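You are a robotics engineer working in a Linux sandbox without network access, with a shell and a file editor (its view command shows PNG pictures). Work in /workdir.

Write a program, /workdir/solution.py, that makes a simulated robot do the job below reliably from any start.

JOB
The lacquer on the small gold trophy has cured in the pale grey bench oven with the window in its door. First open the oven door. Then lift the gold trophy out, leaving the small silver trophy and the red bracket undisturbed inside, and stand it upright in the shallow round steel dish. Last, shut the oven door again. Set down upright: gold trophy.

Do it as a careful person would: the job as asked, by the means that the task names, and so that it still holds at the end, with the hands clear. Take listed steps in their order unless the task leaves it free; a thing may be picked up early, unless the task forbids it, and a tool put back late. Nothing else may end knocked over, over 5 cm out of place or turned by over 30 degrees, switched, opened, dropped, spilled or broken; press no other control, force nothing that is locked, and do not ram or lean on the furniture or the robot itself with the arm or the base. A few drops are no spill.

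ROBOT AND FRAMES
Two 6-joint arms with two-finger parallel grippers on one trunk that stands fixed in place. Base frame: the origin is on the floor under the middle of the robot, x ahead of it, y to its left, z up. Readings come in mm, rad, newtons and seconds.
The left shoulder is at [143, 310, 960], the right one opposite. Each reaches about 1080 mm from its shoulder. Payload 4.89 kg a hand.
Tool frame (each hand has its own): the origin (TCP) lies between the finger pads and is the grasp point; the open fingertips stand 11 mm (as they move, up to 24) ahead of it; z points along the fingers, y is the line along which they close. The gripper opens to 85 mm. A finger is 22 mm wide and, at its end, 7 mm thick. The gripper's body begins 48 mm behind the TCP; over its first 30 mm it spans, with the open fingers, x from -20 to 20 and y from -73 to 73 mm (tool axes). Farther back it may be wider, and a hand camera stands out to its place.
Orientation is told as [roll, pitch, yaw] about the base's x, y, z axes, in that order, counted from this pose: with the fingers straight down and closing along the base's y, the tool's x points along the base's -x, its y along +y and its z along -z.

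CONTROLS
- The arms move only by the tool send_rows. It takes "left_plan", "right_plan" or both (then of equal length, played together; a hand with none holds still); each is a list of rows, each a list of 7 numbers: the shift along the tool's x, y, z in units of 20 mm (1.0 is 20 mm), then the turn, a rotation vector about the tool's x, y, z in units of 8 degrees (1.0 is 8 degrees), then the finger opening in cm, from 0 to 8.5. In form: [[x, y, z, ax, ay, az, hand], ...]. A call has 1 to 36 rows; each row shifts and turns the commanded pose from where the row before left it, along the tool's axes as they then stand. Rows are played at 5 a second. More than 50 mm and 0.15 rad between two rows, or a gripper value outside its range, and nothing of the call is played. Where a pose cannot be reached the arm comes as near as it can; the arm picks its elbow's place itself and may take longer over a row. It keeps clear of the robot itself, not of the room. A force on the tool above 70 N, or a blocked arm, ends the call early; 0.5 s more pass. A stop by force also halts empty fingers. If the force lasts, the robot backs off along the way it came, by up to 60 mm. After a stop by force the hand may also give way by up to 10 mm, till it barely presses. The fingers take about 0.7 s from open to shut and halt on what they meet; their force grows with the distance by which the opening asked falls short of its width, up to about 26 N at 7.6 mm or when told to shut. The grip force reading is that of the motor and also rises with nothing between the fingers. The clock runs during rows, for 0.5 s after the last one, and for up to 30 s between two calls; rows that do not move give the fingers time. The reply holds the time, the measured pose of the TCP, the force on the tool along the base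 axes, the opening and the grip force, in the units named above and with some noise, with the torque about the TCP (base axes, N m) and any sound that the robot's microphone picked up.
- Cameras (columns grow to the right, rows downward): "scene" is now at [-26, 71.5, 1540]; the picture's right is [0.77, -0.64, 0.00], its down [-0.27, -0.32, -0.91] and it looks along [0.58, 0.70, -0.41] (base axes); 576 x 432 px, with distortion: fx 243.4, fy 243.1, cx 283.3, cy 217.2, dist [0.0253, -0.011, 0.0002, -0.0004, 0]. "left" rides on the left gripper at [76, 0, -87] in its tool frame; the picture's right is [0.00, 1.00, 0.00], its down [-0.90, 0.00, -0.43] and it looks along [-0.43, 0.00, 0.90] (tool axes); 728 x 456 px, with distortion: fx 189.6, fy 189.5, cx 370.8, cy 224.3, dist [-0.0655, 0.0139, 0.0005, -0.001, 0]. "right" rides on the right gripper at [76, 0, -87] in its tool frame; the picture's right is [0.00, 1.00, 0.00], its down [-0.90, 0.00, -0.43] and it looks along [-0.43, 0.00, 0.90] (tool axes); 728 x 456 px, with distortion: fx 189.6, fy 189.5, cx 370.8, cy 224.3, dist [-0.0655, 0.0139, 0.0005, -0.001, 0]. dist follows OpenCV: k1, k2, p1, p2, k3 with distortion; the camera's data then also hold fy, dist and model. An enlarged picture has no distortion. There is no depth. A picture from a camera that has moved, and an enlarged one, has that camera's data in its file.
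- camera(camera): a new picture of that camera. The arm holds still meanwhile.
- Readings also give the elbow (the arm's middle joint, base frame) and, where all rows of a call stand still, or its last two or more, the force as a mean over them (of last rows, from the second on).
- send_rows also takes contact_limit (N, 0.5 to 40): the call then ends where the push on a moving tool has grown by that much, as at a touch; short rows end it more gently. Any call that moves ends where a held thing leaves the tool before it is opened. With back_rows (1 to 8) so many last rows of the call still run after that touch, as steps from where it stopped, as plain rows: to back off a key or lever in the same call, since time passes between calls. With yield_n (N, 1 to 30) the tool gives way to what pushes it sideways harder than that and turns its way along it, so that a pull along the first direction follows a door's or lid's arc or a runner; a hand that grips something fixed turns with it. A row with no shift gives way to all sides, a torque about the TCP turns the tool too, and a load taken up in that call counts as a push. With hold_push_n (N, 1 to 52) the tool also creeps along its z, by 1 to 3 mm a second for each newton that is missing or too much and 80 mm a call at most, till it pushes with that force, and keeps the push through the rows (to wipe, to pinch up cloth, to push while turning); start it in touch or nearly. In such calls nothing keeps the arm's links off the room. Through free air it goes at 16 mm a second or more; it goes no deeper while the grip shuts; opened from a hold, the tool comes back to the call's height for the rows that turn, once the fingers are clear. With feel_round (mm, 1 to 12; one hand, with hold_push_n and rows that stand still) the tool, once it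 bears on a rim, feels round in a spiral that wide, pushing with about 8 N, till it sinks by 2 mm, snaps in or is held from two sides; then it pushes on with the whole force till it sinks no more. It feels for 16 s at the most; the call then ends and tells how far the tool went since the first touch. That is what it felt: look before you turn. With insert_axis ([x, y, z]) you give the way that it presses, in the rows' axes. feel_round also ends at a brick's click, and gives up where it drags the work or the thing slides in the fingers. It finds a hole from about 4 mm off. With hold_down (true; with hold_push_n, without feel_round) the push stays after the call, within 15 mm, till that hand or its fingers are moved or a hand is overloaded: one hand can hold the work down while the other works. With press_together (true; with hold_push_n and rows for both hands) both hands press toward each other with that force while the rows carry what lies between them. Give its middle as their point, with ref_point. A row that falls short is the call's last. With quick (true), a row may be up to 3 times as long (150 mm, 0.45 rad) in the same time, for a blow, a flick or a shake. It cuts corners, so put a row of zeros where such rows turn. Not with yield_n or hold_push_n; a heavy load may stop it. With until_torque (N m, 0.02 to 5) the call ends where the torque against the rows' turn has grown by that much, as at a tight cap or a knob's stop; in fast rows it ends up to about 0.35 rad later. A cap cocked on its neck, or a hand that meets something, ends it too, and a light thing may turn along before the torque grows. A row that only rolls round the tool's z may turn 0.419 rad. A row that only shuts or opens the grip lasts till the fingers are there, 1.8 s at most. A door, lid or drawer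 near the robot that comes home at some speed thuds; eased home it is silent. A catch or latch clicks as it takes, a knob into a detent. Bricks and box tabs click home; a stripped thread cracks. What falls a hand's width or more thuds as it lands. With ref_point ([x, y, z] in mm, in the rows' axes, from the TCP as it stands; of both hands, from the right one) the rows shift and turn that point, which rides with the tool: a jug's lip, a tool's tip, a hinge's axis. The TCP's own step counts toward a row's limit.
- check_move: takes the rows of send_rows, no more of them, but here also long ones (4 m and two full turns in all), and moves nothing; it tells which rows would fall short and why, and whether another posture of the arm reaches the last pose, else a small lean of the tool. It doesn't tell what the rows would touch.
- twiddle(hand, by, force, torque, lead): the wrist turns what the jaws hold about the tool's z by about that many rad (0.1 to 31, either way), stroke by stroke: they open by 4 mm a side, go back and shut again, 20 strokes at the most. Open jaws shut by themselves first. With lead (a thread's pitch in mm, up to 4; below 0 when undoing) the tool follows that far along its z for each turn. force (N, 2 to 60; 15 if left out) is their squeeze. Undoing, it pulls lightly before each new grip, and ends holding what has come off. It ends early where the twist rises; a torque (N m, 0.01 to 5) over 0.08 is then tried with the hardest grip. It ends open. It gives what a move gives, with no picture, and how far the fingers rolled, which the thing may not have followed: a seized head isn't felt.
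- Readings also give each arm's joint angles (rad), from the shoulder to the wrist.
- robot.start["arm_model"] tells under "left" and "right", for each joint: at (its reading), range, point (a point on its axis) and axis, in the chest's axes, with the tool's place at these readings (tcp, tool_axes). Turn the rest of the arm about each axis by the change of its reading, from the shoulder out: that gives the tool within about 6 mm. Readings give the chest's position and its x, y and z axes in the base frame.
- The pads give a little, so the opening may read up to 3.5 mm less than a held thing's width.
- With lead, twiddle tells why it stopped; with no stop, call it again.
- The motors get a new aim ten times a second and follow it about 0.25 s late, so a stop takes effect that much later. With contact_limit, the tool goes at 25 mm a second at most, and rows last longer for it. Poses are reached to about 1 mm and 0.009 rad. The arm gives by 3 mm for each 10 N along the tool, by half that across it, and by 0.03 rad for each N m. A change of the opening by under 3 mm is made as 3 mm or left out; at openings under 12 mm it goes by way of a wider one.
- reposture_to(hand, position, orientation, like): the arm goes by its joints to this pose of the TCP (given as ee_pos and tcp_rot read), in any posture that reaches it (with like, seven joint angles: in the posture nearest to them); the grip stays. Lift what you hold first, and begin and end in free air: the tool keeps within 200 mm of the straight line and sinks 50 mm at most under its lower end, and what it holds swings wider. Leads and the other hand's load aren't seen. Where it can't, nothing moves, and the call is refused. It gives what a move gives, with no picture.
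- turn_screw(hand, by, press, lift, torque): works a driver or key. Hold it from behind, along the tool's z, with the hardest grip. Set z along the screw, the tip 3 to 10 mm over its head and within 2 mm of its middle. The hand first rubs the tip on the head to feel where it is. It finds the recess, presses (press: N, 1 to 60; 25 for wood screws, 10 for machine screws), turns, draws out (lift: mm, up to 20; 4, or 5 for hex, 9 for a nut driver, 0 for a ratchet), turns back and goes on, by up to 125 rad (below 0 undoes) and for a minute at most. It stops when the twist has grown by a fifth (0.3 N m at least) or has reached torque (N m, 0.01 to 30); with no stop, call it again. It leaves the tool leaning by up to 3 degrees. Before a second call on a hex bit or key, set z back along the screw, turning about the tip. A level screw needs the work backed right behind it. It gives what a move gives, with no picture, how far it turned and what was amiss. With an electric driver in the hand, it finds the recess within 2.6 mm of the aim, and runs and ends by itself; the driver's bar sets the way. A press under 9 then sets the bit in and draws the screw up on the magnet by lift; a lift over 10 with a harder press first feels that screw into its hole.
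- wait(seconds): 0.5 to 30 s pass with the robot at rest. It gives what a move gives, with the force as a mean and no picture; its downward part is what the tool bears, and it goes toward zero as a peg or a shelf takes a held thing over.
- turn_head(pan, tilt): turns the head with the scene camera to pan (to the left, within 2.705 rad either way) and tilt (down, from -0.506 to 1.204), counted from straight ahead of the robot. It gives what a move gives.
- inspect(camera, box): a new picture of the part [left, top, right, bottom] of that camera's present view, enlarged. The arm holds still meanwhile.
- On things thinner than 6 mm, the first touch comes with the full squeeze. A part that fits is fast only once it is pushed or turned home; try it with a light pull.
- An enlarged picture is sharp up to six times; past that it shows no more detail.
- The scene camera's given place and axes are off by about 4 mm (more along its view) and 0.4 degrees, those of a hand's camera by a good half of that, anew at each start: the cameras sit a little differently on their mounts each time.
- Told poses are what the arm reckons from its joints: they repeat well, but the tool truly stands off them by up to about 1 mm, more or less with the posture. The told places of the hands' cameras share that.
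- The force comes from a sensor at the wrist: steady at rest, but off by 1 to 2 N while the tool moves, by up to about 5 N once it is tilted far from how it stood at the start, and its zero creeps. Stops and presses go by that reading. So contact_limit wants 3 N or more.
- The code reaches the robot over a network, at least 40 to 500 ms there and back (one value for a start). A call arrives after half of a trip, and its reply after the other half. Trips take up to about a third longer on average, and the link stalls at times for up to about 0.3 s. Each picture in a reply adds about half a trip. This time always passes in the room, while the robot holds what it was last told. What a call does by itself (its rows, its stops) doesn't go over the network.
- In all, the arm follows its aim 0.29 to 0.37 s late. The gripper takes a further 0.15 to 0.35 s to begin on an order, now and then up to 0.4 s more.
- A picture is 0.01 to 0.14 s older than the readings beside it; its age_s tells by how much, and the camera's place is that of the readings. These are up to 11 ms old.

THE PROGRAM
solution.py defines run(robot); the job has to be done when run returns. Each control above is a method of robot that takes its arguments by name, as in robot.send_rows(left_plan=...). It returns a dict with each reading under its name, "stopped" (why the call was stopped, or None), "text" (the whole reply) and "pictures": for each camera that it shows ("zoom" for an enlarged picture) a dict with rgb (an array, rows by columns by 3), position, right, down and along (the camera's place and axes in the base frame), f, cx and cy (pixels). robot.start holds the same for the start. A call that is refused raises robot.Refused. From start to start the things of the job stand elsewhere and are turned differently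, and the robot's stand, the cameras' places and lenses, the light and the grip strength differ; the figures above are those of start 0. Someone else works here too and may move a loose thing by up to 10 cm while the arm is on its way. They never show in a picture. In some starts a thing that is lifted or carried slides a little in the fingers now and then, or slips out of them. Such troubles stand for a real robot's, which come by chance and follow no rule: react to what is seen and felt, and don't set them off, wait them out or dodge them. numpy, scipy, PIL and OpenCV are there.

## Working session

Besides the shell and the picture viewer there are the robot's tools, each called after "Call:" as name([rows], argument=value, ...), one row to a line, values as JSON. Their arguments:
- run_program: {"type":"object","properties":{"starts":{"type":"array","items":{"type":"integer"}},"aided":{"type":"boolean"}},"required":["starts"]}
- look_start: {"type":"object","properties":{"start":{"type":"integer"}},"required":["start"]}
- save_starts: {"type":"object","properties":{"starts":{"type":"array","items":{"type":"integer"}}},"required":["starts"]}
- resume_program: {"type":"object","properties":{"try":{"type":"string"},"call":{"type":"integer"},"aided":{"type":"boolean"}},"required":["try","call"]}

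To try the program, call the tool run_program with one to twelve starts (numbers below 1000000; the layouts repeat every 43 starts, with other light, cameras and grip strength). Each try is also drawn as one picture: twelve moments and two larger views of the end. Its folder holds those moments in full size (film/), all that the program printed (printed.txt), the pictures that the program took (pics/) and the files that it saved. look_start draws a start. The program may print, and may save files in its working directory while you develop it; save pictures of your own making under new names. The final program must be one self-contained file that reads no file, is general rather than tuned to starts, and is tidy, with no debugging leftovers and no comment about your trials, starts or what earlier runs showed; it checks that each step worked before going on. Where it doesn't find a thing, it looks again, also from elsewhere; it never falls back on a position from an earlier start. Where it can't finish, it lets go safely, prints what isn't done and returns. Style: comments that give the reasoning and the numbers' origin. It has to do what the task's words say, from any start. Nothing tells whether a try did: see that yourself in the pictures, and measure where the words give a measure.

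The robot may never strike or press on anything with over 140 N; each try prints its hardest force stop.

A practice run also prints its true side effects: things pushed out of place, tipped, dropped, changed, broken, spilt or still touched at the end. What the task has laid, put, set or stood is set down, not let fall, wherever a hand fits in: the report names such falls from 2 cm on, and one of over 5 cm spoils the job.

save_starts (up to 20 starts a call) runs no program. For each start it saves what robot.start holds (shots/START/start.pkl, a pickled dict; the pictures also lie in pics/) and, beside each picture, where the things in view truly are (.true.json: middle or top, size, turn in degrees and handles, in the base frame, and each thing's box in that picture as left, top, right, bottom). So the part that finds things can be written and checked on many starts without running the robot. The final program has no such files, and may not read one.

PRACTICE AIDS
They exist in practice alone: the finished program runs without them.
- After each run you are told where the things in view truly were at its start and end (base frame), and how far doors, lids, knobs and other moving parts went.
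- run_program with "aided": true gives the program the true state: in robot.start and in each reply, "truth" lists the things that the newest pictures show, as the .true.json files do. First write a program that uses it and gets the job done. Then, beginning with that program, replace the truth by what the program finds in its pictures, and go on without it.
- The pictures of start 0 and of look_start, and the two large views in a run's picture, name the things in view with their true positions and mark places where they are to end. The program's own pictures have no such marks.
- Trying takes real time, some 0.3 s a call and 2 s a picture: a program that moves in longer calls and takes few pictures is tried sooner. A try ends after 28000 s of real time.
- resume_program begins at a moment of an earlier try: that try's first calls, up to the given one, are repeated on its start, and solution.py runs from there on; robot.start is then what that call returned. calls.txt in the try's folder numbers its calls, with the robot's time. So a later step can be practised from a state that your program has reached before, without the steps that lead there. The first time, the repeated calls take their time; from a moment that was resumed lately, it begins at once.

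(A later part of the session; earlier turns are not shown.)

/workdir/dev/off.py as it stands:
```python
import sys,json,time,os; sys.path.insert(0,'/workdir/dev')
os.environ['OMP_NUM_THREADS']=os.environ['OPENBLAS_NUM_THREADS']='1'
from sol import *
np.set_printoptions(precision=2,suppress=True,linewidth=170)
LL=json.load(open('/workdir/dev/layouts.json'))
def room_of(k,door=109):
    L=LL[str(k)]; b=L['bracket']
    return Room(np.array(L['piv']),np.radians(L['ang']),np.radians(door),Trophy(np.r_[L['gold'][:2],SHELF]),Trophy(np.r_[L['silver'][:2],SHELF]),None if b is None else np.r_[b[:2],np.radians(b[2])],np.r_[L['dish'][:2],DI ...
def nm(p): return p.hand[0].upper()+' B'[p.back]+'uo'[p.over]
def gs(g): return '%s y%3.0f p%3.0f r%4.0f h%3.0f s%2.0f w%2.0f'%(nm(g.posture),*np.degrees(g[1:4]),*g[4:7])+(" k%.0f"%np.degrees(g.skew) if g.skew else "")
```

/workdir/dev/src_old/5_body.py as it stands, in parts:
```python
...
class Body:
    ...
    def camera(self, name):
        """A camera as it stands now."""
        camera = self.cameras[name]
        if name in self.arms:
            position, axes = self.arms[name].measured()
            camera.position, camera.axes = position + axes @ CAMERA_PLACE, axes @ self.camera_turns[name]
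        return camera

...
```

View /workdir/dev/v.png

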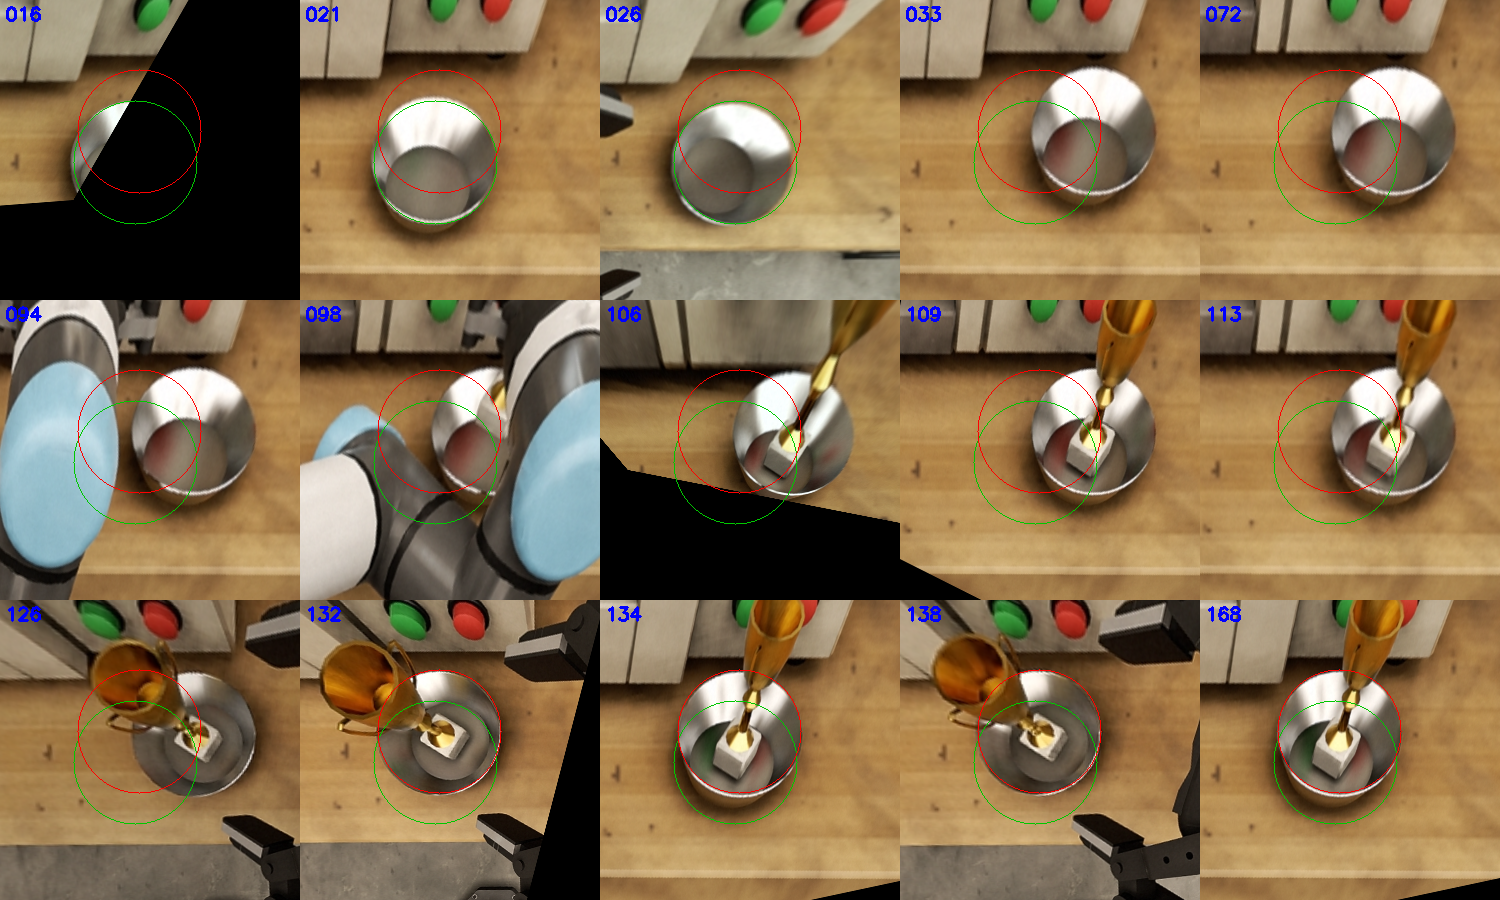

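Call:
run_program(starts=[119,120,121,122,123,124,125,126,127,128])

```text
start 119: the program ran to its end; ended at 677 s after 236 calls; force stops 0; side effects: none; picture: runs/059_start119/film.png
truly, at the start (base frame, mm): curing oven door middle [815.0, -20.0, 1074.0], turned to 0.0 degrees (shut 0.0, open 110.0); trophy middle [1001.0, -141.0, 1048.0], turned -21.0 degrees; steel parts dish middle [716.0, -575.0, 913.0], turned 47.0 degrees; trophy middle [913.0, 23.0, 1048.0], turned 118.0 degrees; powdered bracket middle [1011.0, 96.0, 1018.0], turned 7.0 degrees
truly, at the end (base frame, mm): curing oven door middle [815.0, -20.0, 1074.0], turned to 0.0 degrees (shut 0.0, open 110.0); trophy middle [711.0, -571.0, 956.0], turned -107.0 degrees; steel parts dish middle [716.0, -575.0, 913.0], turned 47.0 degrees; trophy middle [913.0, 23.0, 1048.0], turned 118.0 degrees; powdered bracket middle [1011.0, 96.0, 1018.0], turned 7.0 degrees
truly, parts that move: curing oven door turns from 0 (shut) to 110 (open) degrees: 0 at the start, 0 to 109.4 on the way, 0 at the end; curing oven heat dial turns from 0 (shut) to 90 (open) degrees: 0 at the start, 0 to 0 on the way, 0 at the end; curing oven start button slides from 0 (shut) to 5 (open) mm: -0 at the start, -0 to -0 on the way, -0 at the end; curing oven stop button slides from 0 (shut) to 5 (open) mm: -0 at the start, -0 to -0 on the way, -0 at the end; curing oven fan turns from 0 (shut) to 360 (open) degrees: 0 at the start, 0 to 0 on the way, 0 at the end; dome nuts drawer slides from 0 (shut) to 115 (open) mm: 0 at the start, 0 to 0 on the way, 0 at the end; wing nuts drawer slides from 0 (shut) to 115 (open) mm: 0 at the start, 0 to 0 on the way, 0 at the end; spoke nuts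 drawer slides from 0 (shut) to 115 (open) mm: 0 at the start, 0 to 0 on the way, 0 at the end
Looking again: the gold trophy slipped out of the fingers.
Looking again: the gold trophy slipped out of the fingers.
Looking again: the gold trophy slipped out of the fingers.
Looking again: the gold trophy slipped out of the fingers.
Done: the gold trophy stands in the dish and the oven is shut.

start 120: the program ran to its end; ended at 295 s after 96 calls; force stops 0; side effects: none; picture: runs/059_start120/film.png
truly, at the start (base frame, mm): curing oven door middle [865.0, -21.0, 1074.0], turned to 0.0 degrees (shut 0.0, open 110.0); trophy middle [963.0, -7.0, 1048.0], turned -116.0 degrees; steel parts dish middle [771.0, -147.0, 913.0], turned 29.0 degrees; trophy middle [1032.0, -109.0, 1048.0], turned -7.0 degrees; powdered bracket middle [1056.0, 4.0, 1018.0], turned 122.0 degrees; curing oven heat dial middle [868.0, -275.0, 1100.0], turned to 0.0 degrees (shut 0.0, open 90.0)
truly, at the end (base frame, mm): curing oven door middle [865.0, -21.0, 1074.0], turned to -0.0 degrees (shut 0.0, open 110.0); trophy middle [769.0, -149.0, 956.0], turned -117.0 degrees; steel parts dish middle [771.0, -149.0, 913.0], turned 28.0 degrees; trophy middle [1032.0, -109.0, 1048.0], turned -7.0 degrees; powdered bracket middle [1056.0, 4.0, 1018.0], turned 122.0 degrees
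truly, parts that move: curing oven door turns from 0 (shut) to 110 (open) degrees: 0 at the start, 0 to 109.4 on the way, -0 at the end; curing oven heat dial turns from 0 (shut) to 90 (open) degrees: 0 at the start, 0 to 0 on the way, 0 at the end; curing oven start button slides from 0 (shut) to 5 (open) mm: -0 at the start, -0 to -0 on the way, -0 at the end; curing oven stop button slides from 0 (shut) to 5 (open) mm: -0 at the start, -0 to -0 on the way, -0 at the end; paint shaker start button slides from 0 (shut) to 5 (open) mm: -0 at the start, -0 to -0 on the way, -0 at the end; curing oven fan turns from 0 (shut) to 360 (open) degrees: 0 at the start, 0 to 0 on the way, 0 at the end; paint shaker stop button slides from 0 (shut) to 5 (open) mm: -0 at the start, -0 to -0 on the way, -0 at the end
Done: the gold trophy stands in the dish and the oven is shut.

start 121: the program ran to its end; ended at 341 s after 117 calls; force stops 0; side effects: none; picture: runs/059_start121/film.png
truly, at the start (base frame, mm): curing oven door middle [815.0, 79.0, 1074.0], turned to 0.0 degrees (shut 0.0, open 110.0); trophy middle [888.0, 118.0, 1048.0], turned 79.0 degrees; steel parts dish middle [776.0, -511.0, 913.0], turned -72.0 degrees; trophy middle [1032.0, 10.0, 1048.0], turned -115.0 degrees; powdered bracket middle [940.0, -23.0, 1018.0], turned 162.0 degrees; curing oven heat dial middle [818.0, -175.0, 1100.0], turned to 0.0 degrees (shut 0.0, open 90.0)
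truly, at the end (base frame, mm): curing oven door middle [815.0, 79.0, 1074.0], turned to 0.0 degrees (shut 0.0, open 110.0); trophy middle [771.0, -507.0, 956.0], turned 104.0 degrees; steel parts dish middle [776.0, -511.0, 913.0], turned -72.0 degrees; trophy middle [1032.0, 10.0, 1048.0], turned -115.0 degrees; powdered bracket middle [940.0, -23.0, 1018.0], turned 162.0 degrees
truly, parts that move: curing oven door turns from 0 (shut) to 110 (open) degrees: 0 at the start, 0 to 109 on the way, 0 at the end; curing oven heat dial turns from 0 (shut) to 90 (open) degrees: 0 at the start, 0 to 0 on the way, 0 at the end; curing oven start button slides from 0 (shut) to 5 (open) mm: -0 at the start, -0 to -0 on the way, -0 at the end; curing oven stop button slides from 0 (shut) to 5 (open) mm: -0 at the start, -0 to -0 on the way, -0 at the end; curing oven fan turns from 0 (shut) to 360 (open) degrees: 0 at the start, 0 to 0 on the way, 0 at the end; paint shaker start button slides from 0 (shut) to 5 (open) mm: -0 at the start, -0 to -0 on the way, -0 at the end; paint shaker stop button slides from 0 (shut) to 5 (open) mm: -0 at the start, -0 to -0 on the way, -0 at the end; shaker cradle slides from -15 (shut) to 15 (open) mm: -0 at the start, -0 to -0 on the way, -0 at the end
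Looking again: the gold trophy slipped out of the fingers.
Done: the gold trophy stands in the dish and the oven is shut.

start 122: the program ran to its end; ended at 529 s after 156 calls; force stops 0; side effects: none; picture: runs/059_start122/film.png
truly, at the start (base frame, mm): curing oven door middle [815.0, 29.0, 1074.0], turned to 0.0 degrees (shut 0.0, open 110.0); trophy middle [1050.0, -93.0, 1048.0], turned -67.0 degrees; steel parts dish middle [691.0, -495.0, 913.0], turned -115.0 degrees; trophy middle [954.0, -80.0, 1048.0], turned 140.0 degrees; powdered bracket middle [956.0, 94.0, 1018.0], turned 12.0 degrees
truly, at the end (base frame, mm): curing oven door middle [815.0, 29.0, 1074.0], turned to 0.0 degrees (shut 0.0, open 110.0); trophy middle [1065.0, -94.0, 1048.0], turned -54.0 degrees; steel parts dish middle [691.0, -495.0, 913.0], turned -115.0 degrees; trophy middle [954.0, -80.0, 1048.0], turned 140.0 degrees; powdered bracket middle [956.0, 94.0, 1018.0], turned 12.0 degrees
truly, parts that move: curing oven door turns from 0 (shut) to 110 (open) degrees: 0 at the start, 0 to 109.2 on the way, 0 at the end; curing oven heat dial turns from 0 (shut) to 90 (open) degrees: 0 at the start, 0 to 0 on the way, 0 at the end; curing oven start button slides from 0 (shut) to 5 (open) mm: -0 at the start, -0 to -0 on the way, -0 at the end; curing oven stop button slides from 0 (shut) to 5 (open) mm: -0 at the start, -0 to -0 on the way, -0 at the end; curing oven fan turns from 0 (shut) to 360 (open) degrees: 0 at the start, 0 to 0 on the way, 0 at the end; wing nuts drawer slides from 0 (shut) to 115 (open) mm: 0 at the start, 0 to 0 on the way, 0 at the end; axle nuts drawer slides from 0 (shut) to 115 (open) mm: 0 at the start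, 0 to 0 on the way, 0 at the end; dome nuts drawer slides from 0 (shut) to 115 (open) mm: 0 at the start, 0 to 0 on the way, 0 at the end
Looking again: the gold trophy is no longer where it was.
Looking again: the fingers did not close on the gold trophy.
Looking again: no hand can reach the gold trophy without disturbing something.
NOT DONE: standing the gold trophy in the dish, because no hand can reach the gold trophy without disturbing something.

start 123: the program ran to its end; ended at 251 s after 79 calls; force stops 0; side effects: none; picture: runs/059_start123/film.png
truly, at the start (base frame, mm): curing oven door middle [765.0, -21.0, 1074.0], turned to 0.0 degrees (shut 0.0, open 110.0); trophy middle [841.0, 6.0, 1048.0], turned -6.0 degrees; steel parts dish middle [703.0, -366.0, 913.0], turned 136.0 degrees; trophy middle [842.0, 92.0, 1048.0], turned 39.0 degrees; powdered bracket middle [923.0, -36.0, 1018.0], turned 102.0 degrees
truly, at the end (base frame, mm): curing oven door middle [765.0, -21.0, 1074.0], turned to 0.0 degrees (shut 0.0, open 110.0); trophy middle [702.0, -366.0, 956.0], turned -37.0 degrees; steel parts dish middle [703.0, -366.0, 913.0], turned 136.0 degrees; trophy middle [842.0, 92.0, 1048.0], turned 39.0 degrees; powdered bracket middle [923.0, -36.0, 1018.0], turned 102.0 degrees; curing oven heat dial middle [768.0, -275.0, 1100.0], turned to 0.0 degrees (shut 0.0, open 90.0)
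truly, parts that move: curing oven door turns from 0 (shut) to 110 (open) degrees: 0 at the start, 0 to 109.2 on the way, 0 at the end; curing oven heat dial turns from 0 (shut) to 90 (open) degrees: 0 at the start, 0 to 0 on the way, 0 at the end; curing oven start button slides from 0 (shut) to 5 (open) mm: -0 at the start, -0 to -0 on the way, -0 at the end; curing oven stop button slides from 0 (shut) to 5 (open) mm: -0 at the start, -0 to -0 on the way, -0 at the end; curing oven fan turns from 0 (shut) to 360 (open) degrees: 0 at the start, 0 to 0 on the way, 0 at the end; paint shaker start button slides from 0 (shut) to 5 (open) mm: -0 at the start, -0 to -0 on the way, -0 at the end; paint shaker stop button slides from 0 (shut) to 5 (open) mm: -0 at the start, -0 to -0 on the way, -0 at the end; shaker cradle slides from -15 (shut) to 15 (open) mm: -0 at the start, -0 to -0 on the way, -0 at the end
Done: the gold trophy stands in the dish and the oven is shut.

start 124: the program ran to its end; ended at 375 s after 136 calls; force stops 0; side effects: none; picture: runs/059_start124/film.png
truly, at the start (base frame, mm): curing oven door middle [765.0, 30.0, 1074.0], turned to 0.0 degrees (shut 0.0, open 110.0); trophy middle [979.0, -38.0, 1048.0], turned -139.0 degrees; steel parts dish middle [687.0, -496.0, 913.0], turned -101.0 degrees; trophy middle [829.0, -95.0, 1048.0], turned 21.0 degrees; powdered bracket middle [965.0, 116.0, 1018.0], turned -9.0 degrees; curing oven heat dial middle [768.0, -225.0, 1100.0], turned to 0.0 degrees (shut 0.0, open 90.0); curing oven stop button middle [771.0, -250.0, 960.0], slid to -0.0 (shut 0.0, open 5.0); curing oven start button middle [771.0, -200.0, 960.0], slid to -0.0 (shut 0.0, open 5.0)
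truly, at the end (base frame, mm): curing oven door middle [765.0, 30.0, 1074.0], turned to 0.0 degrees (shut 0.0, open 110.0); trophy middle [686.0, -497.0, 956.0], turned -134.0 degrees; steel parts dish middle [687.0, -496.0, 913.0], turned -101.0 degrees; trophy middle [829.0, -95.0, 1048.0], turned 21.0 degrees; powdered bracket middle [965.0, 116.0, 1018.0], turned -9.0 degrees; curing oven heat dial middle [768.0, -225.0, 1100.0], turned to 0.0 degrees (shut 0.0, open 90.0)
truly, parts that move: curing oven door turns from 0 (shut) to 110 (open) degrees: 0 at the start, 0 to 108.7 on the way, 0 at the end; curing oven heat dial turns from 0 (shut) to 90 (open) degrees: 0 at the start, 0 to 0 on the way, 0 at the end; curing oven stop button slides from 0 (shut) to 5 (open) mm: -0 at the start, -0 to -0 on the way, -0 at the end; curing oven start button slides from 0 (shut) to 5 (open) mm: -0 at the start, -0 to -0 on the way, -0 at the end; curing oven fan turns from 0 (shut) to 360 (open) degrees: 0 at the start, 0 to 0 on the way, 0 at the end; wing nuts drawer slides from 0 (shut) to 115 (open) mm: 0 at the start, 0 to 0 on the way, 0 at the end; dome nuts drawer slides from 0 (shut) to 115 (open) mm: 0 at the start, 0 to 0 on the way, 0 at the end; axle nuts drawer slides from 0 (shut) to 115 (open) mm: 0 at the start, 0 to 0 on the way, 0 at the end
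Done: the gold trophy stands in the dish and the oven is shut.

start 125: the program ran to its end; ended at 257 s after 83 calls; force stops 0; side effects: none; picture: runs/059_start125/film.png
truly, at the start (base frame, mm): curing oven door middle [715.0, 29.0, 1074.0], turned to 0.0 degrees (shut 0.0, open 110.0); trophy middle [823.0, 55.0, 1048.0], turned -28.0 degrees; steel parts dish middle [812.0, -376.0, 913.0], turned -180.0 degrees; trophy middle [927.0, -43.0, 1048.0], turned 11.0 degrees; powdered bracket middle [942.0, 82.0, 1018.0], turned 142.0 degrees; curing oven heat dial middle [718.0, -225.0, 1100.0], turned to 0.0 degrees (shut 0.0, open 90.0); curing oven start button middle [721.0, -200.0, 960.0], slid to -0.0 (shut 0.0, open 5.0); curing oven stop button middle [721.0, -250.0, 960.0], slid to -0.0 (shut 0.0, open 5.0)
truly, at the end (base frame, mm): curing oven door middle [715.0, 29.0, 1074.0], turned to -0.0 degrees (shut 0.0, open 110.0); trophy middle [810.0, -377.0, 956.0], turned 3.0 degrees; steel parts dish middle [812.0, -376.0, 913.0], turned -180.0 degrees; trophy middle [927.0, -43.0, 1048.0], turned 11.0 degrees; powdered bracket middle [942.0, 82.0, 1018.0], turned 142.0 degrees; curing oven heat dial middle [718.0, -225.0, 1100.0], turned to 0.0 degrees (shut 0.0, open 90.0)
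truly, parts that move: curing oven door turns from 0 (shut) to 110 (open) degrees: 0 at the start, 0 to 109.2 on the way, -0 at the end; curing oven heat dial turns from 0 (shut) to 90 (open) degrees: 0 at the start, 0 to 0 on the way, 0 at the end; curing oven start button slides from 0 (shut) to 5 (open) mm: -0 at the start, -0 to -0 on the way, -0 at the end; curing oven stop button slides from 0 (shut) to 5 (open) mm: -0 at the start, -0 to -0 on the way, -0 at the end; curing oven fan turns from 0 (shut) to 360 (open) degrees: 0 at the start, 0 to 0 on the way, 0 at the end; paint shaker start button slides from 0 (shut) to 5 (open) mm: -0 at the start, -0 to -0 on the way, -0 at the end; paint shaker stop button slides from 0 (shut) to 5 (open) mm: -0 at the start, -0 to -0 on the way, -0 at the end; shaker cradle slides from -15 (shut) to 15 (open) mm: -0 at the start, -0 to -0 on the way, -0 at the end
Done: the gold trophy stands in the dish and the oven is shut.

start 126: the program ran to its end; ended at 303 s after 82 calls; force stops 0; side effects: none; picture: runs/059_start126/film.png
truly, at the start (base frame, mm): curing oven door middle [865.0, 80.0, 1074.0], turned to 0.0 degrees (shut 0.0, open 110.0); trophy middle [992.0, 143.0, 1048.0], turned 69.0 degrees; steel parts dish middle [768.0, -202.0, 913.0], turned 46.0 degrees; trophy middle [930.0, 72.0, 1048.0], turned -123.0 degrees; powdered bracket middle [922.0, 178.0, 1018.0], turned -87.0 degrees
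truly, at the end (base frame, mm): curing oven door middle [865.0, 80.0, 1074.0], turned to 0.0 degrees (shut 0.0, open 110.0); trophy middle [769.0, -205.0, 956.0], turned 47.0 degrees; steel parts dish middle [768.0, -202.0, 913.0], turned 46.0 degrees; trophy middle [930.0, 72.0, 1048.0], turned -123.0 degrees; powdered bracket middle [922.0, 178.0, 1018.0], turned -87.0 degrees
truly, parts that move: curing oven door turns from 0 (shut) to 110 (open) degrees: 0 at the start, 0 to 108.9 on the way, 0 at the end; curing oven heat dial turns from 0 (shut) to 90 (open) degrees: 0 at the start, 0 to 0 on the way, 0 at the end; curing oven start button slides from 0 (shut) to 5 (open) mm: -0 at the start, -0 to -0 on the way, -0 at the end; curing oven stop button slides from 0 (shut) to 5 (open) mm: -0 at the start, -0 to -0 on the way, -0 at the end; curing oven fan turns from 0 (shut) to 360 (open) degrees: 0 at the start, 0 to 0 on the way, 0 at the end; axle nuts drawer slides from 0 (shut) to 115 (open) mm: 0 at the start, 0 to 0 on the way, 0 at the end; wing nuts drawer slides from 0 (shut) to 115 (open) mm: 0 at the start, 0 to 0 on the way, 0 at the end; dome nuts drawer slides from 0 (shut) to 115 (open) mm: 0 at the start, 0 to 0 on the way, 0 at the end
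Done: the gold trophy stands in the dish and the oven is shut.

start 127: the program ran to its end; ended at 438 s after 142 calls; force stops 0; side effects: none; picture: runs/059_start127/film.png
truly, at the start (base frame, mm): curing oven door middle [765.0, 29.0, 1074.0], turned to 0.0 degrees (shut 0.0, open 110.0); trophy middle [859.0, 23.0, 1048.0], turned -126.0 degrees; steel parts dish middle [854.0, -436.0, 913.0], turned -164.0 degrees; trophy middle [983.0, -74.0, 1048.0], turned 91.0 degrees; powdered bracket middle [847.0, 126.0, 1018.0], turned -80.0 degrees; curing oven heat dial middle [768.0, -225.0, 1100.0], turned to 0.0 degrees (shut 0.0, open 90.0); curing oven stop button middle [771.0, -250.0, 960.0], slid to -0.0 (shut 0.0, open 5.0); curing oven start button middle [771.0, -200.0, 960.0], slid to -0.0 (shut 0.0, open 5.0)
truly, at the end (base frame, mm): curing oven door middle [765.0, 29.0, 1074.0], turned to 0.0 degrees (shut 0.0, open 110.0); trophy middle [849.0, -434.0, 956.0], turned -27.0 degrees; steel parts dish middle [854.0, -436.0, 913.0], turned -164.0 degrees; trophy middle [983.0, -74.0, 1048.0], turned 91.0 degrees; powdered bracket middle [847.0, 126.0, 1018.0], turned -80.0 degrees; curing oven heat dial middle [768.0, -225.0, 1100.0], turned to 0.0 degrees (shut 0.0, open 90.0)
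truly, parts that move: curing oven door turns from 0 (shut) to 110 (open) degrees: 0 at the start, 0 to 109 on the way, 0 at the end; curing oven heat dial turns from 0 (shut) to 90 (open) degrees: 0 at the start, 0 to 0 on the way, 0 at the end; curing oven stop button slides from 0 (shut) to 5 (open) mm: -0 at the start, -0 to -0 on the way, -0 at the end; curing oven start button slides from 0 (shut) to 5 (open) mm: -0 at the start, -0 to -0 on the way, -0 at the end; curing oven fan turns from 0 (shut) to 360 (open) degrees: 0 at the start, 0 to 0 on the way, 0 at the end; paint shaker start button slides from 0 (shut) to 5 (open) mm: -0 at the start, -0 to -0 on the way, -0 at the end; paint shaker stop button slides from 0 (shut) to 5 (open) mm: -0 at the start, -0 to -0 on the way, -0 at the end; shaker cradle slides from -15 (shut) to 15 (open) mm: -0 at the start, -0 to -0 on the way, -0 at the end
Looking again: the gold trophy slipped out of the fingers.
Looking again: the gold trophy slipped out of the fingers.
Done: the gold trophy stands in the dish and the oven is shut.

start 128: the program ran to its end; ended at 360 s after 118 calls; force stops 0; side effects: none; picture: runs/059_start128/film.png
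truly, at the start (base frame, mm): curing oven door middle [765.0, 80.0, 1074.0], turned to 0.0 degrees (shut 0.0, open 110.0); trophy middle [968.0, 102.0, 1048.0], turned 68.0 degrees; steel parts dish middle [645.0, -420.0, 913.0], turned 40.0 degrees; trophy middle [854.0, 119.0, 1048.0], turned 135.0 degrees; powdered bracket middle [984.0, -12.0, 1018.0], turned 77.0 degrees
truly, at the end (base frame, mm): curing oven door middle [765.0, 80.0, 1074.0], turned to -0.0 degrees (shut 0.0, open 110.0); trophy middle [645.0, -414.0, 956.0], turned 91.0 degrees; steel parts dish middle [645.0, -420.0, 913.0], turned 40.0 degrees; trophy middle [854.0, 119.0, 1048.0], turned 135.0 degrees; powdered bracket middle [984.0, -12.0, 1018.0], turned 77.0 degrees; curing oven heat dial middle [768.0, -175.0, 1100.0], turned to 0.0 degrees (shut 0.0, open 90.0)
truly, parts that move: curing oven door turns from 0 (shut) to 110 (open) degrees: 0 at the start, 0 to 109.3 on the way, -0 at the end; curing oven heat dial turns from 0 (shut) to 90 (open) degrees: 0 at the start, 0 to 0 on the way, 0 at the end; curing oven start button slides from 0 (shut) to 5 (open) mm: -0 at the start, -0 to -0 on the way, -0 at the end; curing oven stop button slides from 0 (shut) to 5 (open) mm: -0 at the start, -0 to -0 on the way, -0 at the end; curing oven fan turns from 0 (shut) to 360 (open) degrees: 0 at the start, 0 to 0 on the way, 0 at the end; wing nuts drawer slides from 0 (shut) to 115 (open) mm: 0 at the start, 0 to 0 on the way, 0 at the end; dome nuts drawer slides from 0 (shut) to 115 (open) mm: 0 at the start, 0 to 0 on the way, 0 at the end; axle nuts drawer slides from 0 (shut) to 115 (open) mm: 0 at the start, 0 to 0 on the way, 0 at the end
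Looking again: the gold trophy slipped out of the fingers.
Done: the gold trophy stands in the dish and the oven is shut.
```

```bash
cd /workdir; cat > solution.py <<'EOF'
def run(robot):
    r=robot.start
    print(r['left_ee_pos'],r['left_force'],r['stopped'])
    for c in ('scene','left'):
        print([(t['name'],t['centre'],t.get('yaw')) for t in robot.camera(camera=c).get('truth',[]) if 'dish' in t['name']])
EOF
```

```text
(no output)
```

Call:
resume_program(try="058_start111", call=20, aided=true)

```text
start 111: the program ran to its end; ended at 52 s after 2 calls; force stops 0; side effects: none; picture: runs/060_start111/film.png
truly, at the start (base frame, mm): curing oven door middle [815.0, 30.0, 1074.0], turned to 0.0 degrees (shut 0.0, open 110.0); trophy middle [1010.0, -34.0, 1048.0], turned 156.0 degrees; steel parts dish middle [713.0, -200.0, 913.0], turned 82.0 degrees; trophy middle [914.0, -18.0, 1048.0], turned 169.0 degrees; powdered bracket middle [921.0, 73.0, 1018.0], turned 158.0 degrees; curing oven heat dial middle [818.0, -225.0, 1100.0], turned to 0.0 degrees (shut 0.0, open 90.0)
truly, at the end (base frame, mm): curing oven door middle [815.0, 30.0, 1074.0], turned to 0.0 degrees (shut 0.0, open 110.0); trophy middle [1010.0, -34.0, 1048.0], turned 156.0 degrees; steel parts dish middle [742.0, -260.0, 913.0], turned 82.0 degrees; trophy middle [914.0, -18.0, 1048.0], turned 169.0 degrees; powdered bracket middle [921.0, 73.0, 1018.0], turned 158.0 degrees; curing oven start button middle [821.0, -200.0, 960.0], slid to -0.0 (shut 0.0, open 5.0); curing oven stop button middle [821.0, -250.0, 960.0], slid to -0.0 (shut 0.0, open 5.0); curing oven heat dial middle [818.0, -225.0, 1100.0], turned to 0.0 degrees (shut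 0.0, open 90.0)
truly, parts that move: curing oven door turns from 0 (shut) to 110 (open) degrees: 0 at the start, 0 to 0 on the way, 0 at the end; curing oven heat dial turns from 0 (shut) to 90 (open) degrees: 0 at the start, 0 to 0 on the way, 0 at the end; curing oven start button slides from 0 (shut) to 5 (open) mm: -0 at the start, -0 to -0 on the way, -0 at the end; curing oven stop button slides from 0 (shut) to 5 (open) mm: -0 at the start, -0 to -0 on the way, -0 at the end
[700.5, -116.3, 924.3] [-1.9, -0.9, 0.0] None
[('steel parts dish', [742.0, -260.0, 913.0], 82.0)]
[('steel parts dish', [742.0, -260.0, 913.0], 82.0)]
```

Call:
resume_program(try="058_start111", call=22, aided=true)

```text
start 111: the program ran to its end; ended at 57 s after 2 calls; force stops 0; side effects: none; picture: runs/061_start111/film.png
truly, at the start (base frame, mm): curing oven door middle [815.0, 30.0, 1074.0], turned to 0.0 degrees (shut 0.0, open 110.0); trophy middle [1010.0, -34.0, 1048.0], turned 156.0 degrees; steel parts dish middle [713.0, -200.0, 913.0], turned 82.0 degrees; trophy middle [914.0, -18.0, 1048.0], turned 169.0 degrees; powdered bracket middle [921.0, 73.0, 1018.0], turned 158.0 degrees; curing oven heat dial middle [818.0, -225.0, 1100.0], turned to 0.0 degrees (shut 0.0, open 90.0)
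truly, at the end (base frame, mm): curing oven door middle [815.0, 30.0, 1074.0], turned to 0.0 degrees (shut 0.0, open 110.0); trophy middle [1010.0, -34.0, 1048.0], turned 156.0 degrees; steel parts dish middle [742.0, -260.0, 913.0], turned 82.0 degrees; trophy middle [914.0, -18.0, 1048.0], turned 169.0 degrees; powdered bracket middle [921.0, 73.0, 1018.0], turned 158.0 degrees; curing oven start button middle [821.0, -200.0, 960.0], slid to -0.0 (shut 0.0, open 5.0); curing oven stop button middle [821.0, -250.0, 960.0], slid to -0.0 (shut 0.0, open 5.0); curing oven heat dial middle [818.0, -225.0, 1100.0], turned to 0.0 degrees (shut 0.0, open 90.0); paint shaker start button middle [861.0, -540.0, 935.0], slid to -0.0 (shut 0.0, open 5.0)
truly, parts that move: curing oven door turns from 0 (shut) to 110 (open) degrees: 0 at the start, 0 to 0 on the way, 0 at the end; curing oven heat dial turns from 0 (shut) to 90 (open) degrees: 0 at the start, 0 to 0 on the way, 0 at the end; curing oven start button slides from 0 (shut) to 5 (open) mm: -0 at the start, -0 to -0 on the way, -0 at the end; curing oven stop button slides from 0 (shut) to 5 (open) mm: -0 at the start, -0 to -0 on the way, -0 at the end; paint shaker start button slides from 0 (shut) to 5 (open) mm: -0 at the start, -0 to -0 on the way, -0 at the end
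[700.4, -130.4, 924.0] [-1.7, -1.2, -0.5] None
[('steel parts dish', [742.0, -260.0, 913.0], 82.0)]
[('steel parts dish', [742.0, -260.0, 913.0], 82.0)]
```

```bash
cd /workdir; cp dev/final_v6.py solution.py; cd dev; ulimit -v 1400000; cat q2.py; timeout 500 python3 q2.py 36
```

```text
# plans of all layouts: hold, room, greatest tilt inside the oven
from off import *
for k in map(int,sys.argv[1:]):
    room=room_of(k,64 if k==0 else 109); room.parked={h:home_joints(Posture(h,False,False)) for h in SIDE}
    if in_sweep(room.dish,DISH_RADIUS+2,DOOR_STOP): room.dish[1]=-np.sqrt((DOOR_WIDTH+DISH_RADIUS+15)**2-room.dish[0]**2)
    t0=time.time(); p=plan_fetch(room)
    if p is None: print(k,'NO %.0fs'%(time.time()-t0),flush=True); continue
    g=p.grasp; W=respace(p.way_out,5.)
    A=tool_axes(g.posture,W); (f,),(a,)=in_hand(g)
    F=room.to_oven(W[:,:3]+A@f); T=np.degrees(np.arccos(np.clip((A@a)[:,2],-1,1))); ins=(F[:,0]>45)&(F[:,1]>-330)
    print('%2d'%k,'g',room.gold.foot[:2].round(),gs(g),'merit %5.1f out %4.1f in %4.1f'%(p.merit,least_room(carry_gaps(room,g),p.way_out),least_room(partial(room.gaps,g.posture,opening=g.opening),p.way_in)),'to','dish' if p.place.foot is room.dish else p.place.foot,'tilt in %2.0f all %2.0f'%(T[ins].max(),T.max()),'hmax %2.0f'%(F[ins,2].max()-96),'len %d'%np.linalg.norm(np.diff(F[ins],axis=0),axis=1).sum(),'%.0fs'%(time.time()-t0),flush=True)
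36 g [ 247. -303.] RBu y-24 p 13 r  -5 h102 s31 w40 merit -28.2 out  4.4 in  1.5 to [  60. -270.   96.] tilt in  7 all  7 hmax 18 len 330 30s
```

View /workdir/runs/059_start122/film.png

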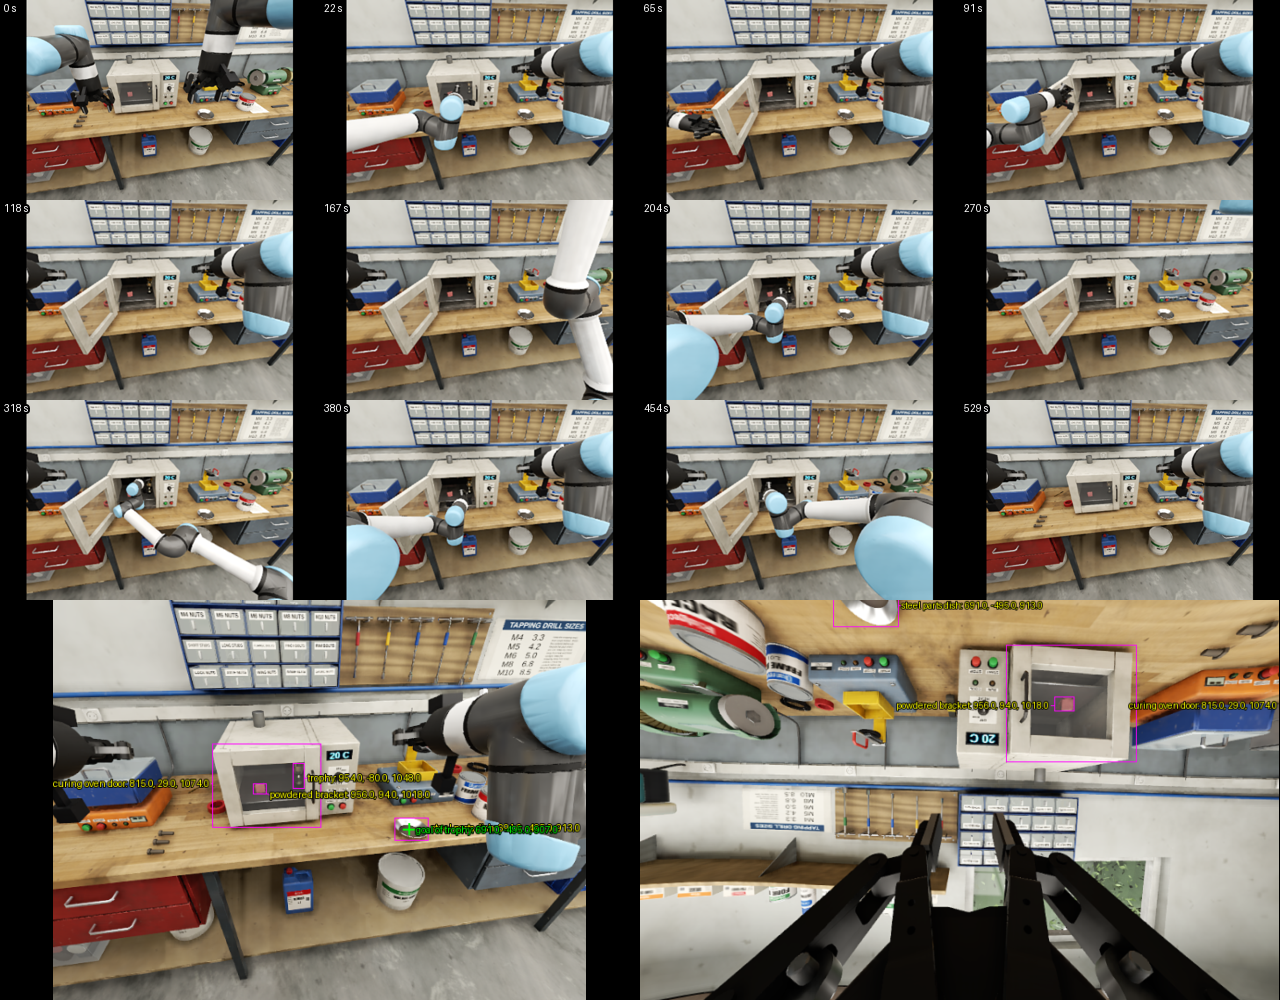

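```bash
cd /workdir/dev; sed -n 1,254p src/2_room.py
```

```text
# ---------------------------------------------------------------------------
# Shapes.  The robot is a set of balls [x, y, z, radius]; the room is a distance
# field.  From the first wrist joint on, the robot's outline was gauged by touch
# and holds to about 2 mm; the bulky elbow has a margin for its corners.
# ---------------------------------------------------------------------------

CAMERA_PLACE = np.array([76.0, 0.0, -87.0])  # of a hand's camera, in the tool's frame


def balls(centres, radius):
    return np.c_[np.reshape(centres, (-1, 3)), np.full(np.size(centres) // 3, float(radius))]


def finger_tip(opening):
    """How far the fingertips stand ahead of the TCP."""
    return np.interp(opening, [0, 25, 55, 85], [24, 23, 19, 11])


def hand_balls(opening):
    """Gripper, camera and last wrist joint in the tool's frame."""
    half, tip = opening / 2, finger_tip(opening)
    knuckle = np.array([half + 25, tip - 50])
    heel = np.array([np.interp(opening, [0, 25, 85], [57, 62, 62]), np.interp(opening, [0, 85], [-63, -88])])
    quarter = [(7.5, half + 3.5, tip - 3.5, 4.5), (5.5, half + 5.5, tip - 11, 6),
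               (4.5, half + 6.8, tip - 21, 7), (4.5, half + 7, tip - 31, 7),
               (6, half + 16, tip - 41, 8), (6, *knuckle, 8)]
    quarter += [(6, *(knuckle + share * (heel - knuckle)), 7) for share in (0.33, 0.67, 1)]
    middle = [(0, half + 2, tip - 54, 15), (0, half / 2 + 8, tip / 2 - 62, 17.5), (0, 15, -72, 19.5),
              (0, 26, -90, 19.5), (-41, 5, -96, 13), (-41, 5, -111, 13)]
    return np.vstack([
        [np.multiply(ball, (x, y, 1, 1)) for ball in quarter for x in (1, -1) for y in (1, -1)],
        [np.multiply(ball, (1, y, 1, 1)) for ball in middle for y in (1, -1)],
        balls([(x, y, z) for x, z in ((78, -90), (89, -106), (74, -111)) for y in (5, -5)], 10),
        balls([(44, 0, -112), (60, 0, -106)], 13),
        balls(ring(24, -108, 8), 14), balls([(0, 0, z) for z in (-130, -152, -174)], 38.5),
        balls([(0, 0, z) for z in (-200, -228, -256)], 41.5), balls(ring(25, -284, 8), 17)])


HAND_TABLE = np.array([hand_balls(opening) for opening in range(86)])


def arm_balls(links, ahead):
    """Centres and radii of the balls from the shoulder to the second wrist joint."""
    shoulder, elbow, wrist1, wrist2, out, neck = links
    upper = (elbow + (WRIST_OFFSET - WRIST_1) * out - shoulder) / UPPER_ARM
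    fore = (wrist1 - elbow) / FOREARM
    across = np.cross(neck, ahead)
    parts = [(shoulder + 0 * out + k * UP, 82) for k in (0, -80)] + [(shoulder - 120 * out, 86)]
    parts += [(shoulder - 135 * out + k * upper, 62) for k in (110, 160, 210, 260, 310)]
    parts += [(shoulder - 122 * out + k * upper, radius) for k, radius in ((50, 86), (372, 104), (408, 104))]
    parts += [(elbow - 16 * out + k * fore, 78) for k in (-15, 30, 78)]
    parts += [(elbow + k * fore, 42) for k in (150, 185, 220, 255)]
    parts += [(wrist1 + 5 * out + k * fore, 60.5) for k in (-63, -28, 7)]
    parts += [(wrist2 + k * out, 40) for k in (30, 60)] + [(wrist2 + k * neck, 41.5) for k in (-14, 16, 46)]
    parts += [(wrist2 - 42 * neck + u * ahead + v * across, 17) for u, v, _ in ring(25, 0, 8)]
    return np.stack([centre for centre, _ in parts], -2), np.array([radius for _, radius in parts], float)


# Samples of those balls, by their index among the hand's and then the arm's.
HAND_SAMPLE = np.r_[0, 3, 20, 23, 32:36, 44, 47, 48, 51]  # fingertips, knuckles, heels, the box under the hand, camera
ARM_SAMPLE = np.r_[65, 69, -11, -15, -17, -19, -22, -24, -29]  # from the flange back to the upper arm
FINGER_BALLS = 16  # so many of the hand's are the fingers' ends
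LONG_BALLS = 21  # so many of the arm's reach up to the first wrist joint


def robot_balls(hand, joints, opening):
    """A whole arm as it stands, in the base frame."""
    position, axes, links = forward(hand, joints)
    on_hand = HAND_TABLE[int(np.clip(opening, 0, 85))]
    return np.r_[np.c_[position + on_hand[:, :3] @ axes.T, on_hand[:, 3]], np.c_[arm_balls(links, axes[:, 2])]]


# The trophies meet the fingers as a plain cone, from the block's corners to the rim.
TROPHY_HEIGHT, FOOT_RADIUS, RIM_RADIUS = 104.0, 17.5, 23.3
TROPHY_BALLS = np.vstack([balls(ring(12, 5, 6), 5.5), balls(ring(17.5, 98, 8), 6.5),
                          [(0, 0, z, FOOT_RADIUS + 0.056 * z) for z in (20, 38, 58, 80)]])
LYING_TILT, LYING_FOOT, LYING_RIM = np.radians(87), 16.3, 21.7  # how that cone lies, with the heights of its ends
DISH_RADIUS, DISH_HEIGHT, DISH_FLOOR, DISH_FLOOR_RADIUS = 62.0, 27.0, 4.0, 39.0
BENCH_TOP, BENCH_EDGE = 900.0, -180.0  # above the floor; before the hinge
SHELF = 96.0
HANDLE = np.array([-35.0, -330.0, 0.0])  # the upright bar, with the door shut
DOOR_WIDTH, DOOR_STOP = 361.0, np.radians(110)

# Boxes (low corner, high corner) in the oven's frame.
DOOR_BOXES = [((0, -360, 18), (24, 0, 330))]
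HANDLE_BOXES = [((-40, -335, 112), (-30, -325, 252)), ((-40, -335, 112), (0, -325, 126)),
                ((-40, -335, 238), (0, -325, 252))]
CASE_BOXES = [((27, -30, 0), (380, 0, 330)), ((26, -510, 0), (380, -330, 330)), ((27, -510, 300), (380, 0, 330))]
SHELF_BOX = ((49, -510, 0), (380, 0, SHELF))  # with all below it
FIXED_BOXES = CASE_BOXES + [
    ((BENCH_EDGE, -3000, -BENCH_TOP), (600, 3000, 0)),  # bench
    ((28, -510, 0), (380, 0, 48)),  # floor
    ((345, -3000, 0), (600, 3000, 2000)), ((220, -200, 330), (380, 0, 400)),  # back and wall; flue
    ((-4, -462, 173), (27, -408, 227)), ((8, -480, 42), (27, -390, 78)),  # dial and buttons, with a margin
    # Keep out of the rest of the bench, where other people's things stand.
    ((50, -3000, 0), (600, -705, 90)), ((120, -3000, 0), (600, -770, 330)), ((-180, -3000, 0), (600, -1010, 170)),
    ((-130, 210, 0), (600, 3000, 30)), ((50, 310, 0), (600, 3000, 260))]

# The robot's own body in the base frame: the trunk with the head as a rod, and the stand.
TRUNK = (np.array([-80.0, 0.0, 300.0]), np.array([-80.0, 0.0, 1560.0]), 150.0)
STAND = ((-400, -540, 0), (170, 540, 855))


class Trophy(namedtuple("Trophy", "foot axis", defaults=[UP])):
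    """The middle of its foot, and the direction from there to its cup."""

    @property
    def stands(self):
        return self.axis[2] == 1

    @property
    def lies(self):
        return np.isclose(self.axis[2], np.cos(LYING_TILT))

    @property
    def play(self):
        """Along and about which axes its support lets it move; one that leans on something may do all."""
        rests = abs(self.axis[2]) == 1 or self.lies
        return np.array([(1, 1, 0), (0, 0, self.lies)]) if rests else np.ones((2, 3))

    @property
    def middle(self):
        return self.foot + TROPHY_HEIGHT / 2 * self.axis

    @property
    def on_shelf(self):
        return self.middle[2] > SHELF

    @property
    def axes(self):
        """Its own frame.  x is the way a hand would come: level if it stands, downward if it lies."""
        ahead = np.array([0.1, 0.0, -1.0])
        ahead = unit(ahead - ahead @ self.axis * self.axis)
        return np.c_[ahead, np.cross(self.axis, ahead), self.axis]


def resting(points, axes, height):
    """The feet of trophies that rest on a flat top, with their axes over these points at this height along them."""
    sine = np.hypot(axes[..., 0], axes[..., 1])
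    rise = np.maximum(LYING_FOOT * sine, LYING_RIM * sine - TROPHY_HEIGHT * axes[..., 2])
    return points - height * axes * (1, 1, 0) + rise[..., None] * UP


def corner_distance(*gaps):
    """Signed distance to a shape that is bounded on its own along each of several axes."""
    outside = sum(np.maximum(gap, 0) ** 2 for gap in gaps)
    return np.sqrt(outside) + np.minimum(np.maximum.reduce(gaps), 0)


def box_distance(points, low, high):
    return corner_distance(*(np.maximum(a - p, p - b) for p, a, b in zip(points, low, high)))


def rod_distance(points, start, end, radius):
    along, offset = end - start, points - start
    share = np.clip(dot(offset, along) / dot(along, along), 0, 1)
    return np.linalg.norm(offset - share[..., None] * along, axis=-1) - radius


def turned(points, origin, angle):
    """Points [x, y, z] as seen from a frame that stands at origin and is turned about z."""
    x, y = points[0] - np.float32(origin[0]), points[1] - np.float32(origin[1])
    c, s = np.float32(np.cos(angle)), np.float32(np.sin(angle))
    return c * x + s * y, c * y - s * x, points[2]


def trophy_distance(points, trophy):
    x, y, z = np.tensordot(np.float32(trophy.axes.T), points - np.float32(trophy.foot)[:, None, None], 1)
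    radius = FOOT_RADIUS + (RIM_RADIUS - FOOT_RADIUS) * np.clip(z / (TROPHY_HEIGHT - 3), 0, 1)
    return corner_distance(np.hypot(x, y) - radius, np.maximum(-z, z - TROPHY_HEIGHT))


def dish_distance(points, floor):
    radius, z = np.hypot(*turned(points, floor, 0)[:2]), points[2]
    to_wall = 0.77 * (DISH_FLOOR_RADIUS - radius) + 0.64 * (z - DISH_FLOOR)  # the wall rises at 50 degrees
    return corner_distance(radius - DISH_RADIUS, np.maximum(z - DISH_HEIGHT, np.minimum(z - DISH_FLOOR, to_wall)))


def ball_distance(points, centres, radii):
    """From points to the nearest of some balls, for each of many poses."""
    squares = dot(points, points)[:, :, None] + dot(centres, centres)[:, None] - 2 * points @ centres.transpose(0, 2, 1)
    return (np.sqrt(np.maximum(squares, 0)) - radii).min(-1)


@dataclass
class Room:
    """What is known of the place.  The things are given in the oven's frame."""
    origin: np.ndarray  # of the oven's frame, in the base frame
    yaw: float
    door: float = 0.0  # how far it is open; may be one angle for each pose tested
    gold: Trophy = None
    silver: Trophy = None
    bracket: np.ndarray = None  # x, y and turn
    dish: np.ndarray = None  # the middle of its floor
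    handle_held: bool = False
    parked: dict = field(default_factory=dict)  # joint angles of the arms as they stand

    def to_base(self, points):
        return self.origin + np.asarray(points, float) @ turn_z(self.yaw).T

    def to_oven(self, points):
        return (np.asarray(points, float) - self.origin) @ turn_z(self.yaw)

    def handle_angle(self, points):
        """The door's angle at which its handle is at these points of the base frame."""
        x, y, _ = self.to_oven(points).T
        return wrap(np.arctan2(HANDLE[1], HANDLE[0]) - np.arctan2(y, x), DOOR_STOP / 2)

    def distance(self, points, with_shelf=True):
        """From points of the base frame, shaped (poses, balls, 3), to the nearest thing."""
        points = np.ascontiguousarray(np.moveaxis(self.to_oven(points), -1, 0), np.float32)
        on_door = turned(points, (0, 0), -np.reshape(self.door, (-1, 1)))
        found = [box_distance(points, *box) for box in FIXED_BOXES + [SHELF_BOX] * with_shelf]
        found += [box_distance(on_door, *box) for box in DOOR_BOXES + HANDLE_BOXES[self.handle_held:]]
        if self.gold is not None:
            found.append(trophy_distance(points, self.gold) + 1.5)  # brushing this one does no harm
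        if self.silver is not None:
            found.append(trophy_distance(points, self.silver))
        if self.bracket is not None:
            local = turned(points, self.bracket, self.bracket[2])
            found.append(box_distance(local, (-40, -20, SHELF), (40, 20, SHELF + 45)))
        if self.dish is not None:
            found.append(dish_distance(points, self.dish))
        return np.minimum.reduce(found)

    def gaps(self, posture, poses, opening):
        """The room that each part of an arm has at each pose, and the pose's slack."""
        _, links, slack = inverse(posture, poses)
        axes = tool_axes(posture, poses)
        hand = HAND_TABLE[np.broadcast_to(np.round(opening).astype(int), len(poses))]
        on_hand = poses[:, None, :3] + hand[..., :3] @ axes.transpose(0, 2, 1)
        on_arm, arm_radii = arm_balls(links, axes[..., 2])
        centres = np.concatenate([on_hand, on_arm], 1)
        radii = np.r_[hand[0, :, 3], arm_radii]
        to_room = self.distance(centres) - radii

        # The robot guards against meeting itself, so a sample of the balls is
        # enough here to keep the plan from running into that guard.
        rods = [TRUNK]
        if OTHER[posture.hand] in self.parked:
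            tcp, _, other = forward(OTHER[posture.hand], self.parked[OTHER[posture.hand]])
            rods += [(other.shoulder - 125 * other.out, other.elbow - 118 * other.out, 90),
                     (other.elbow, other.wrist1, 70), (other.wrist2, other.wrist2 + WRIST_2 * other.neck, 70),
                     (other.wrist2 + WRIST_2 * other.neck, tcp, 90)]
        some = np.r_[HAND_SAMPLE, ARM_SAMPLE]
        to_body = np.minimum.reduce([rod_distance(centres[:, some], *rod) for rod in rods]
                                    + [box_distance(np.moveaxis(centres[:, some], -1, 0), *STAND)]) - radii[some]
        to_arm = ball_distance(on_hand[:, HAND_SAMPLE], on_arm[:, :LONG_BALLS], arm_radii[:LONG_BALLS])
        return np.c_[to_room, to_body - 5, to_arm - radii[HAND_SAMPLE] - 12, slack]

    def clearance(self, posture, poses, opening):
        return self.gaps(posture, poses, opening).min(1)
```

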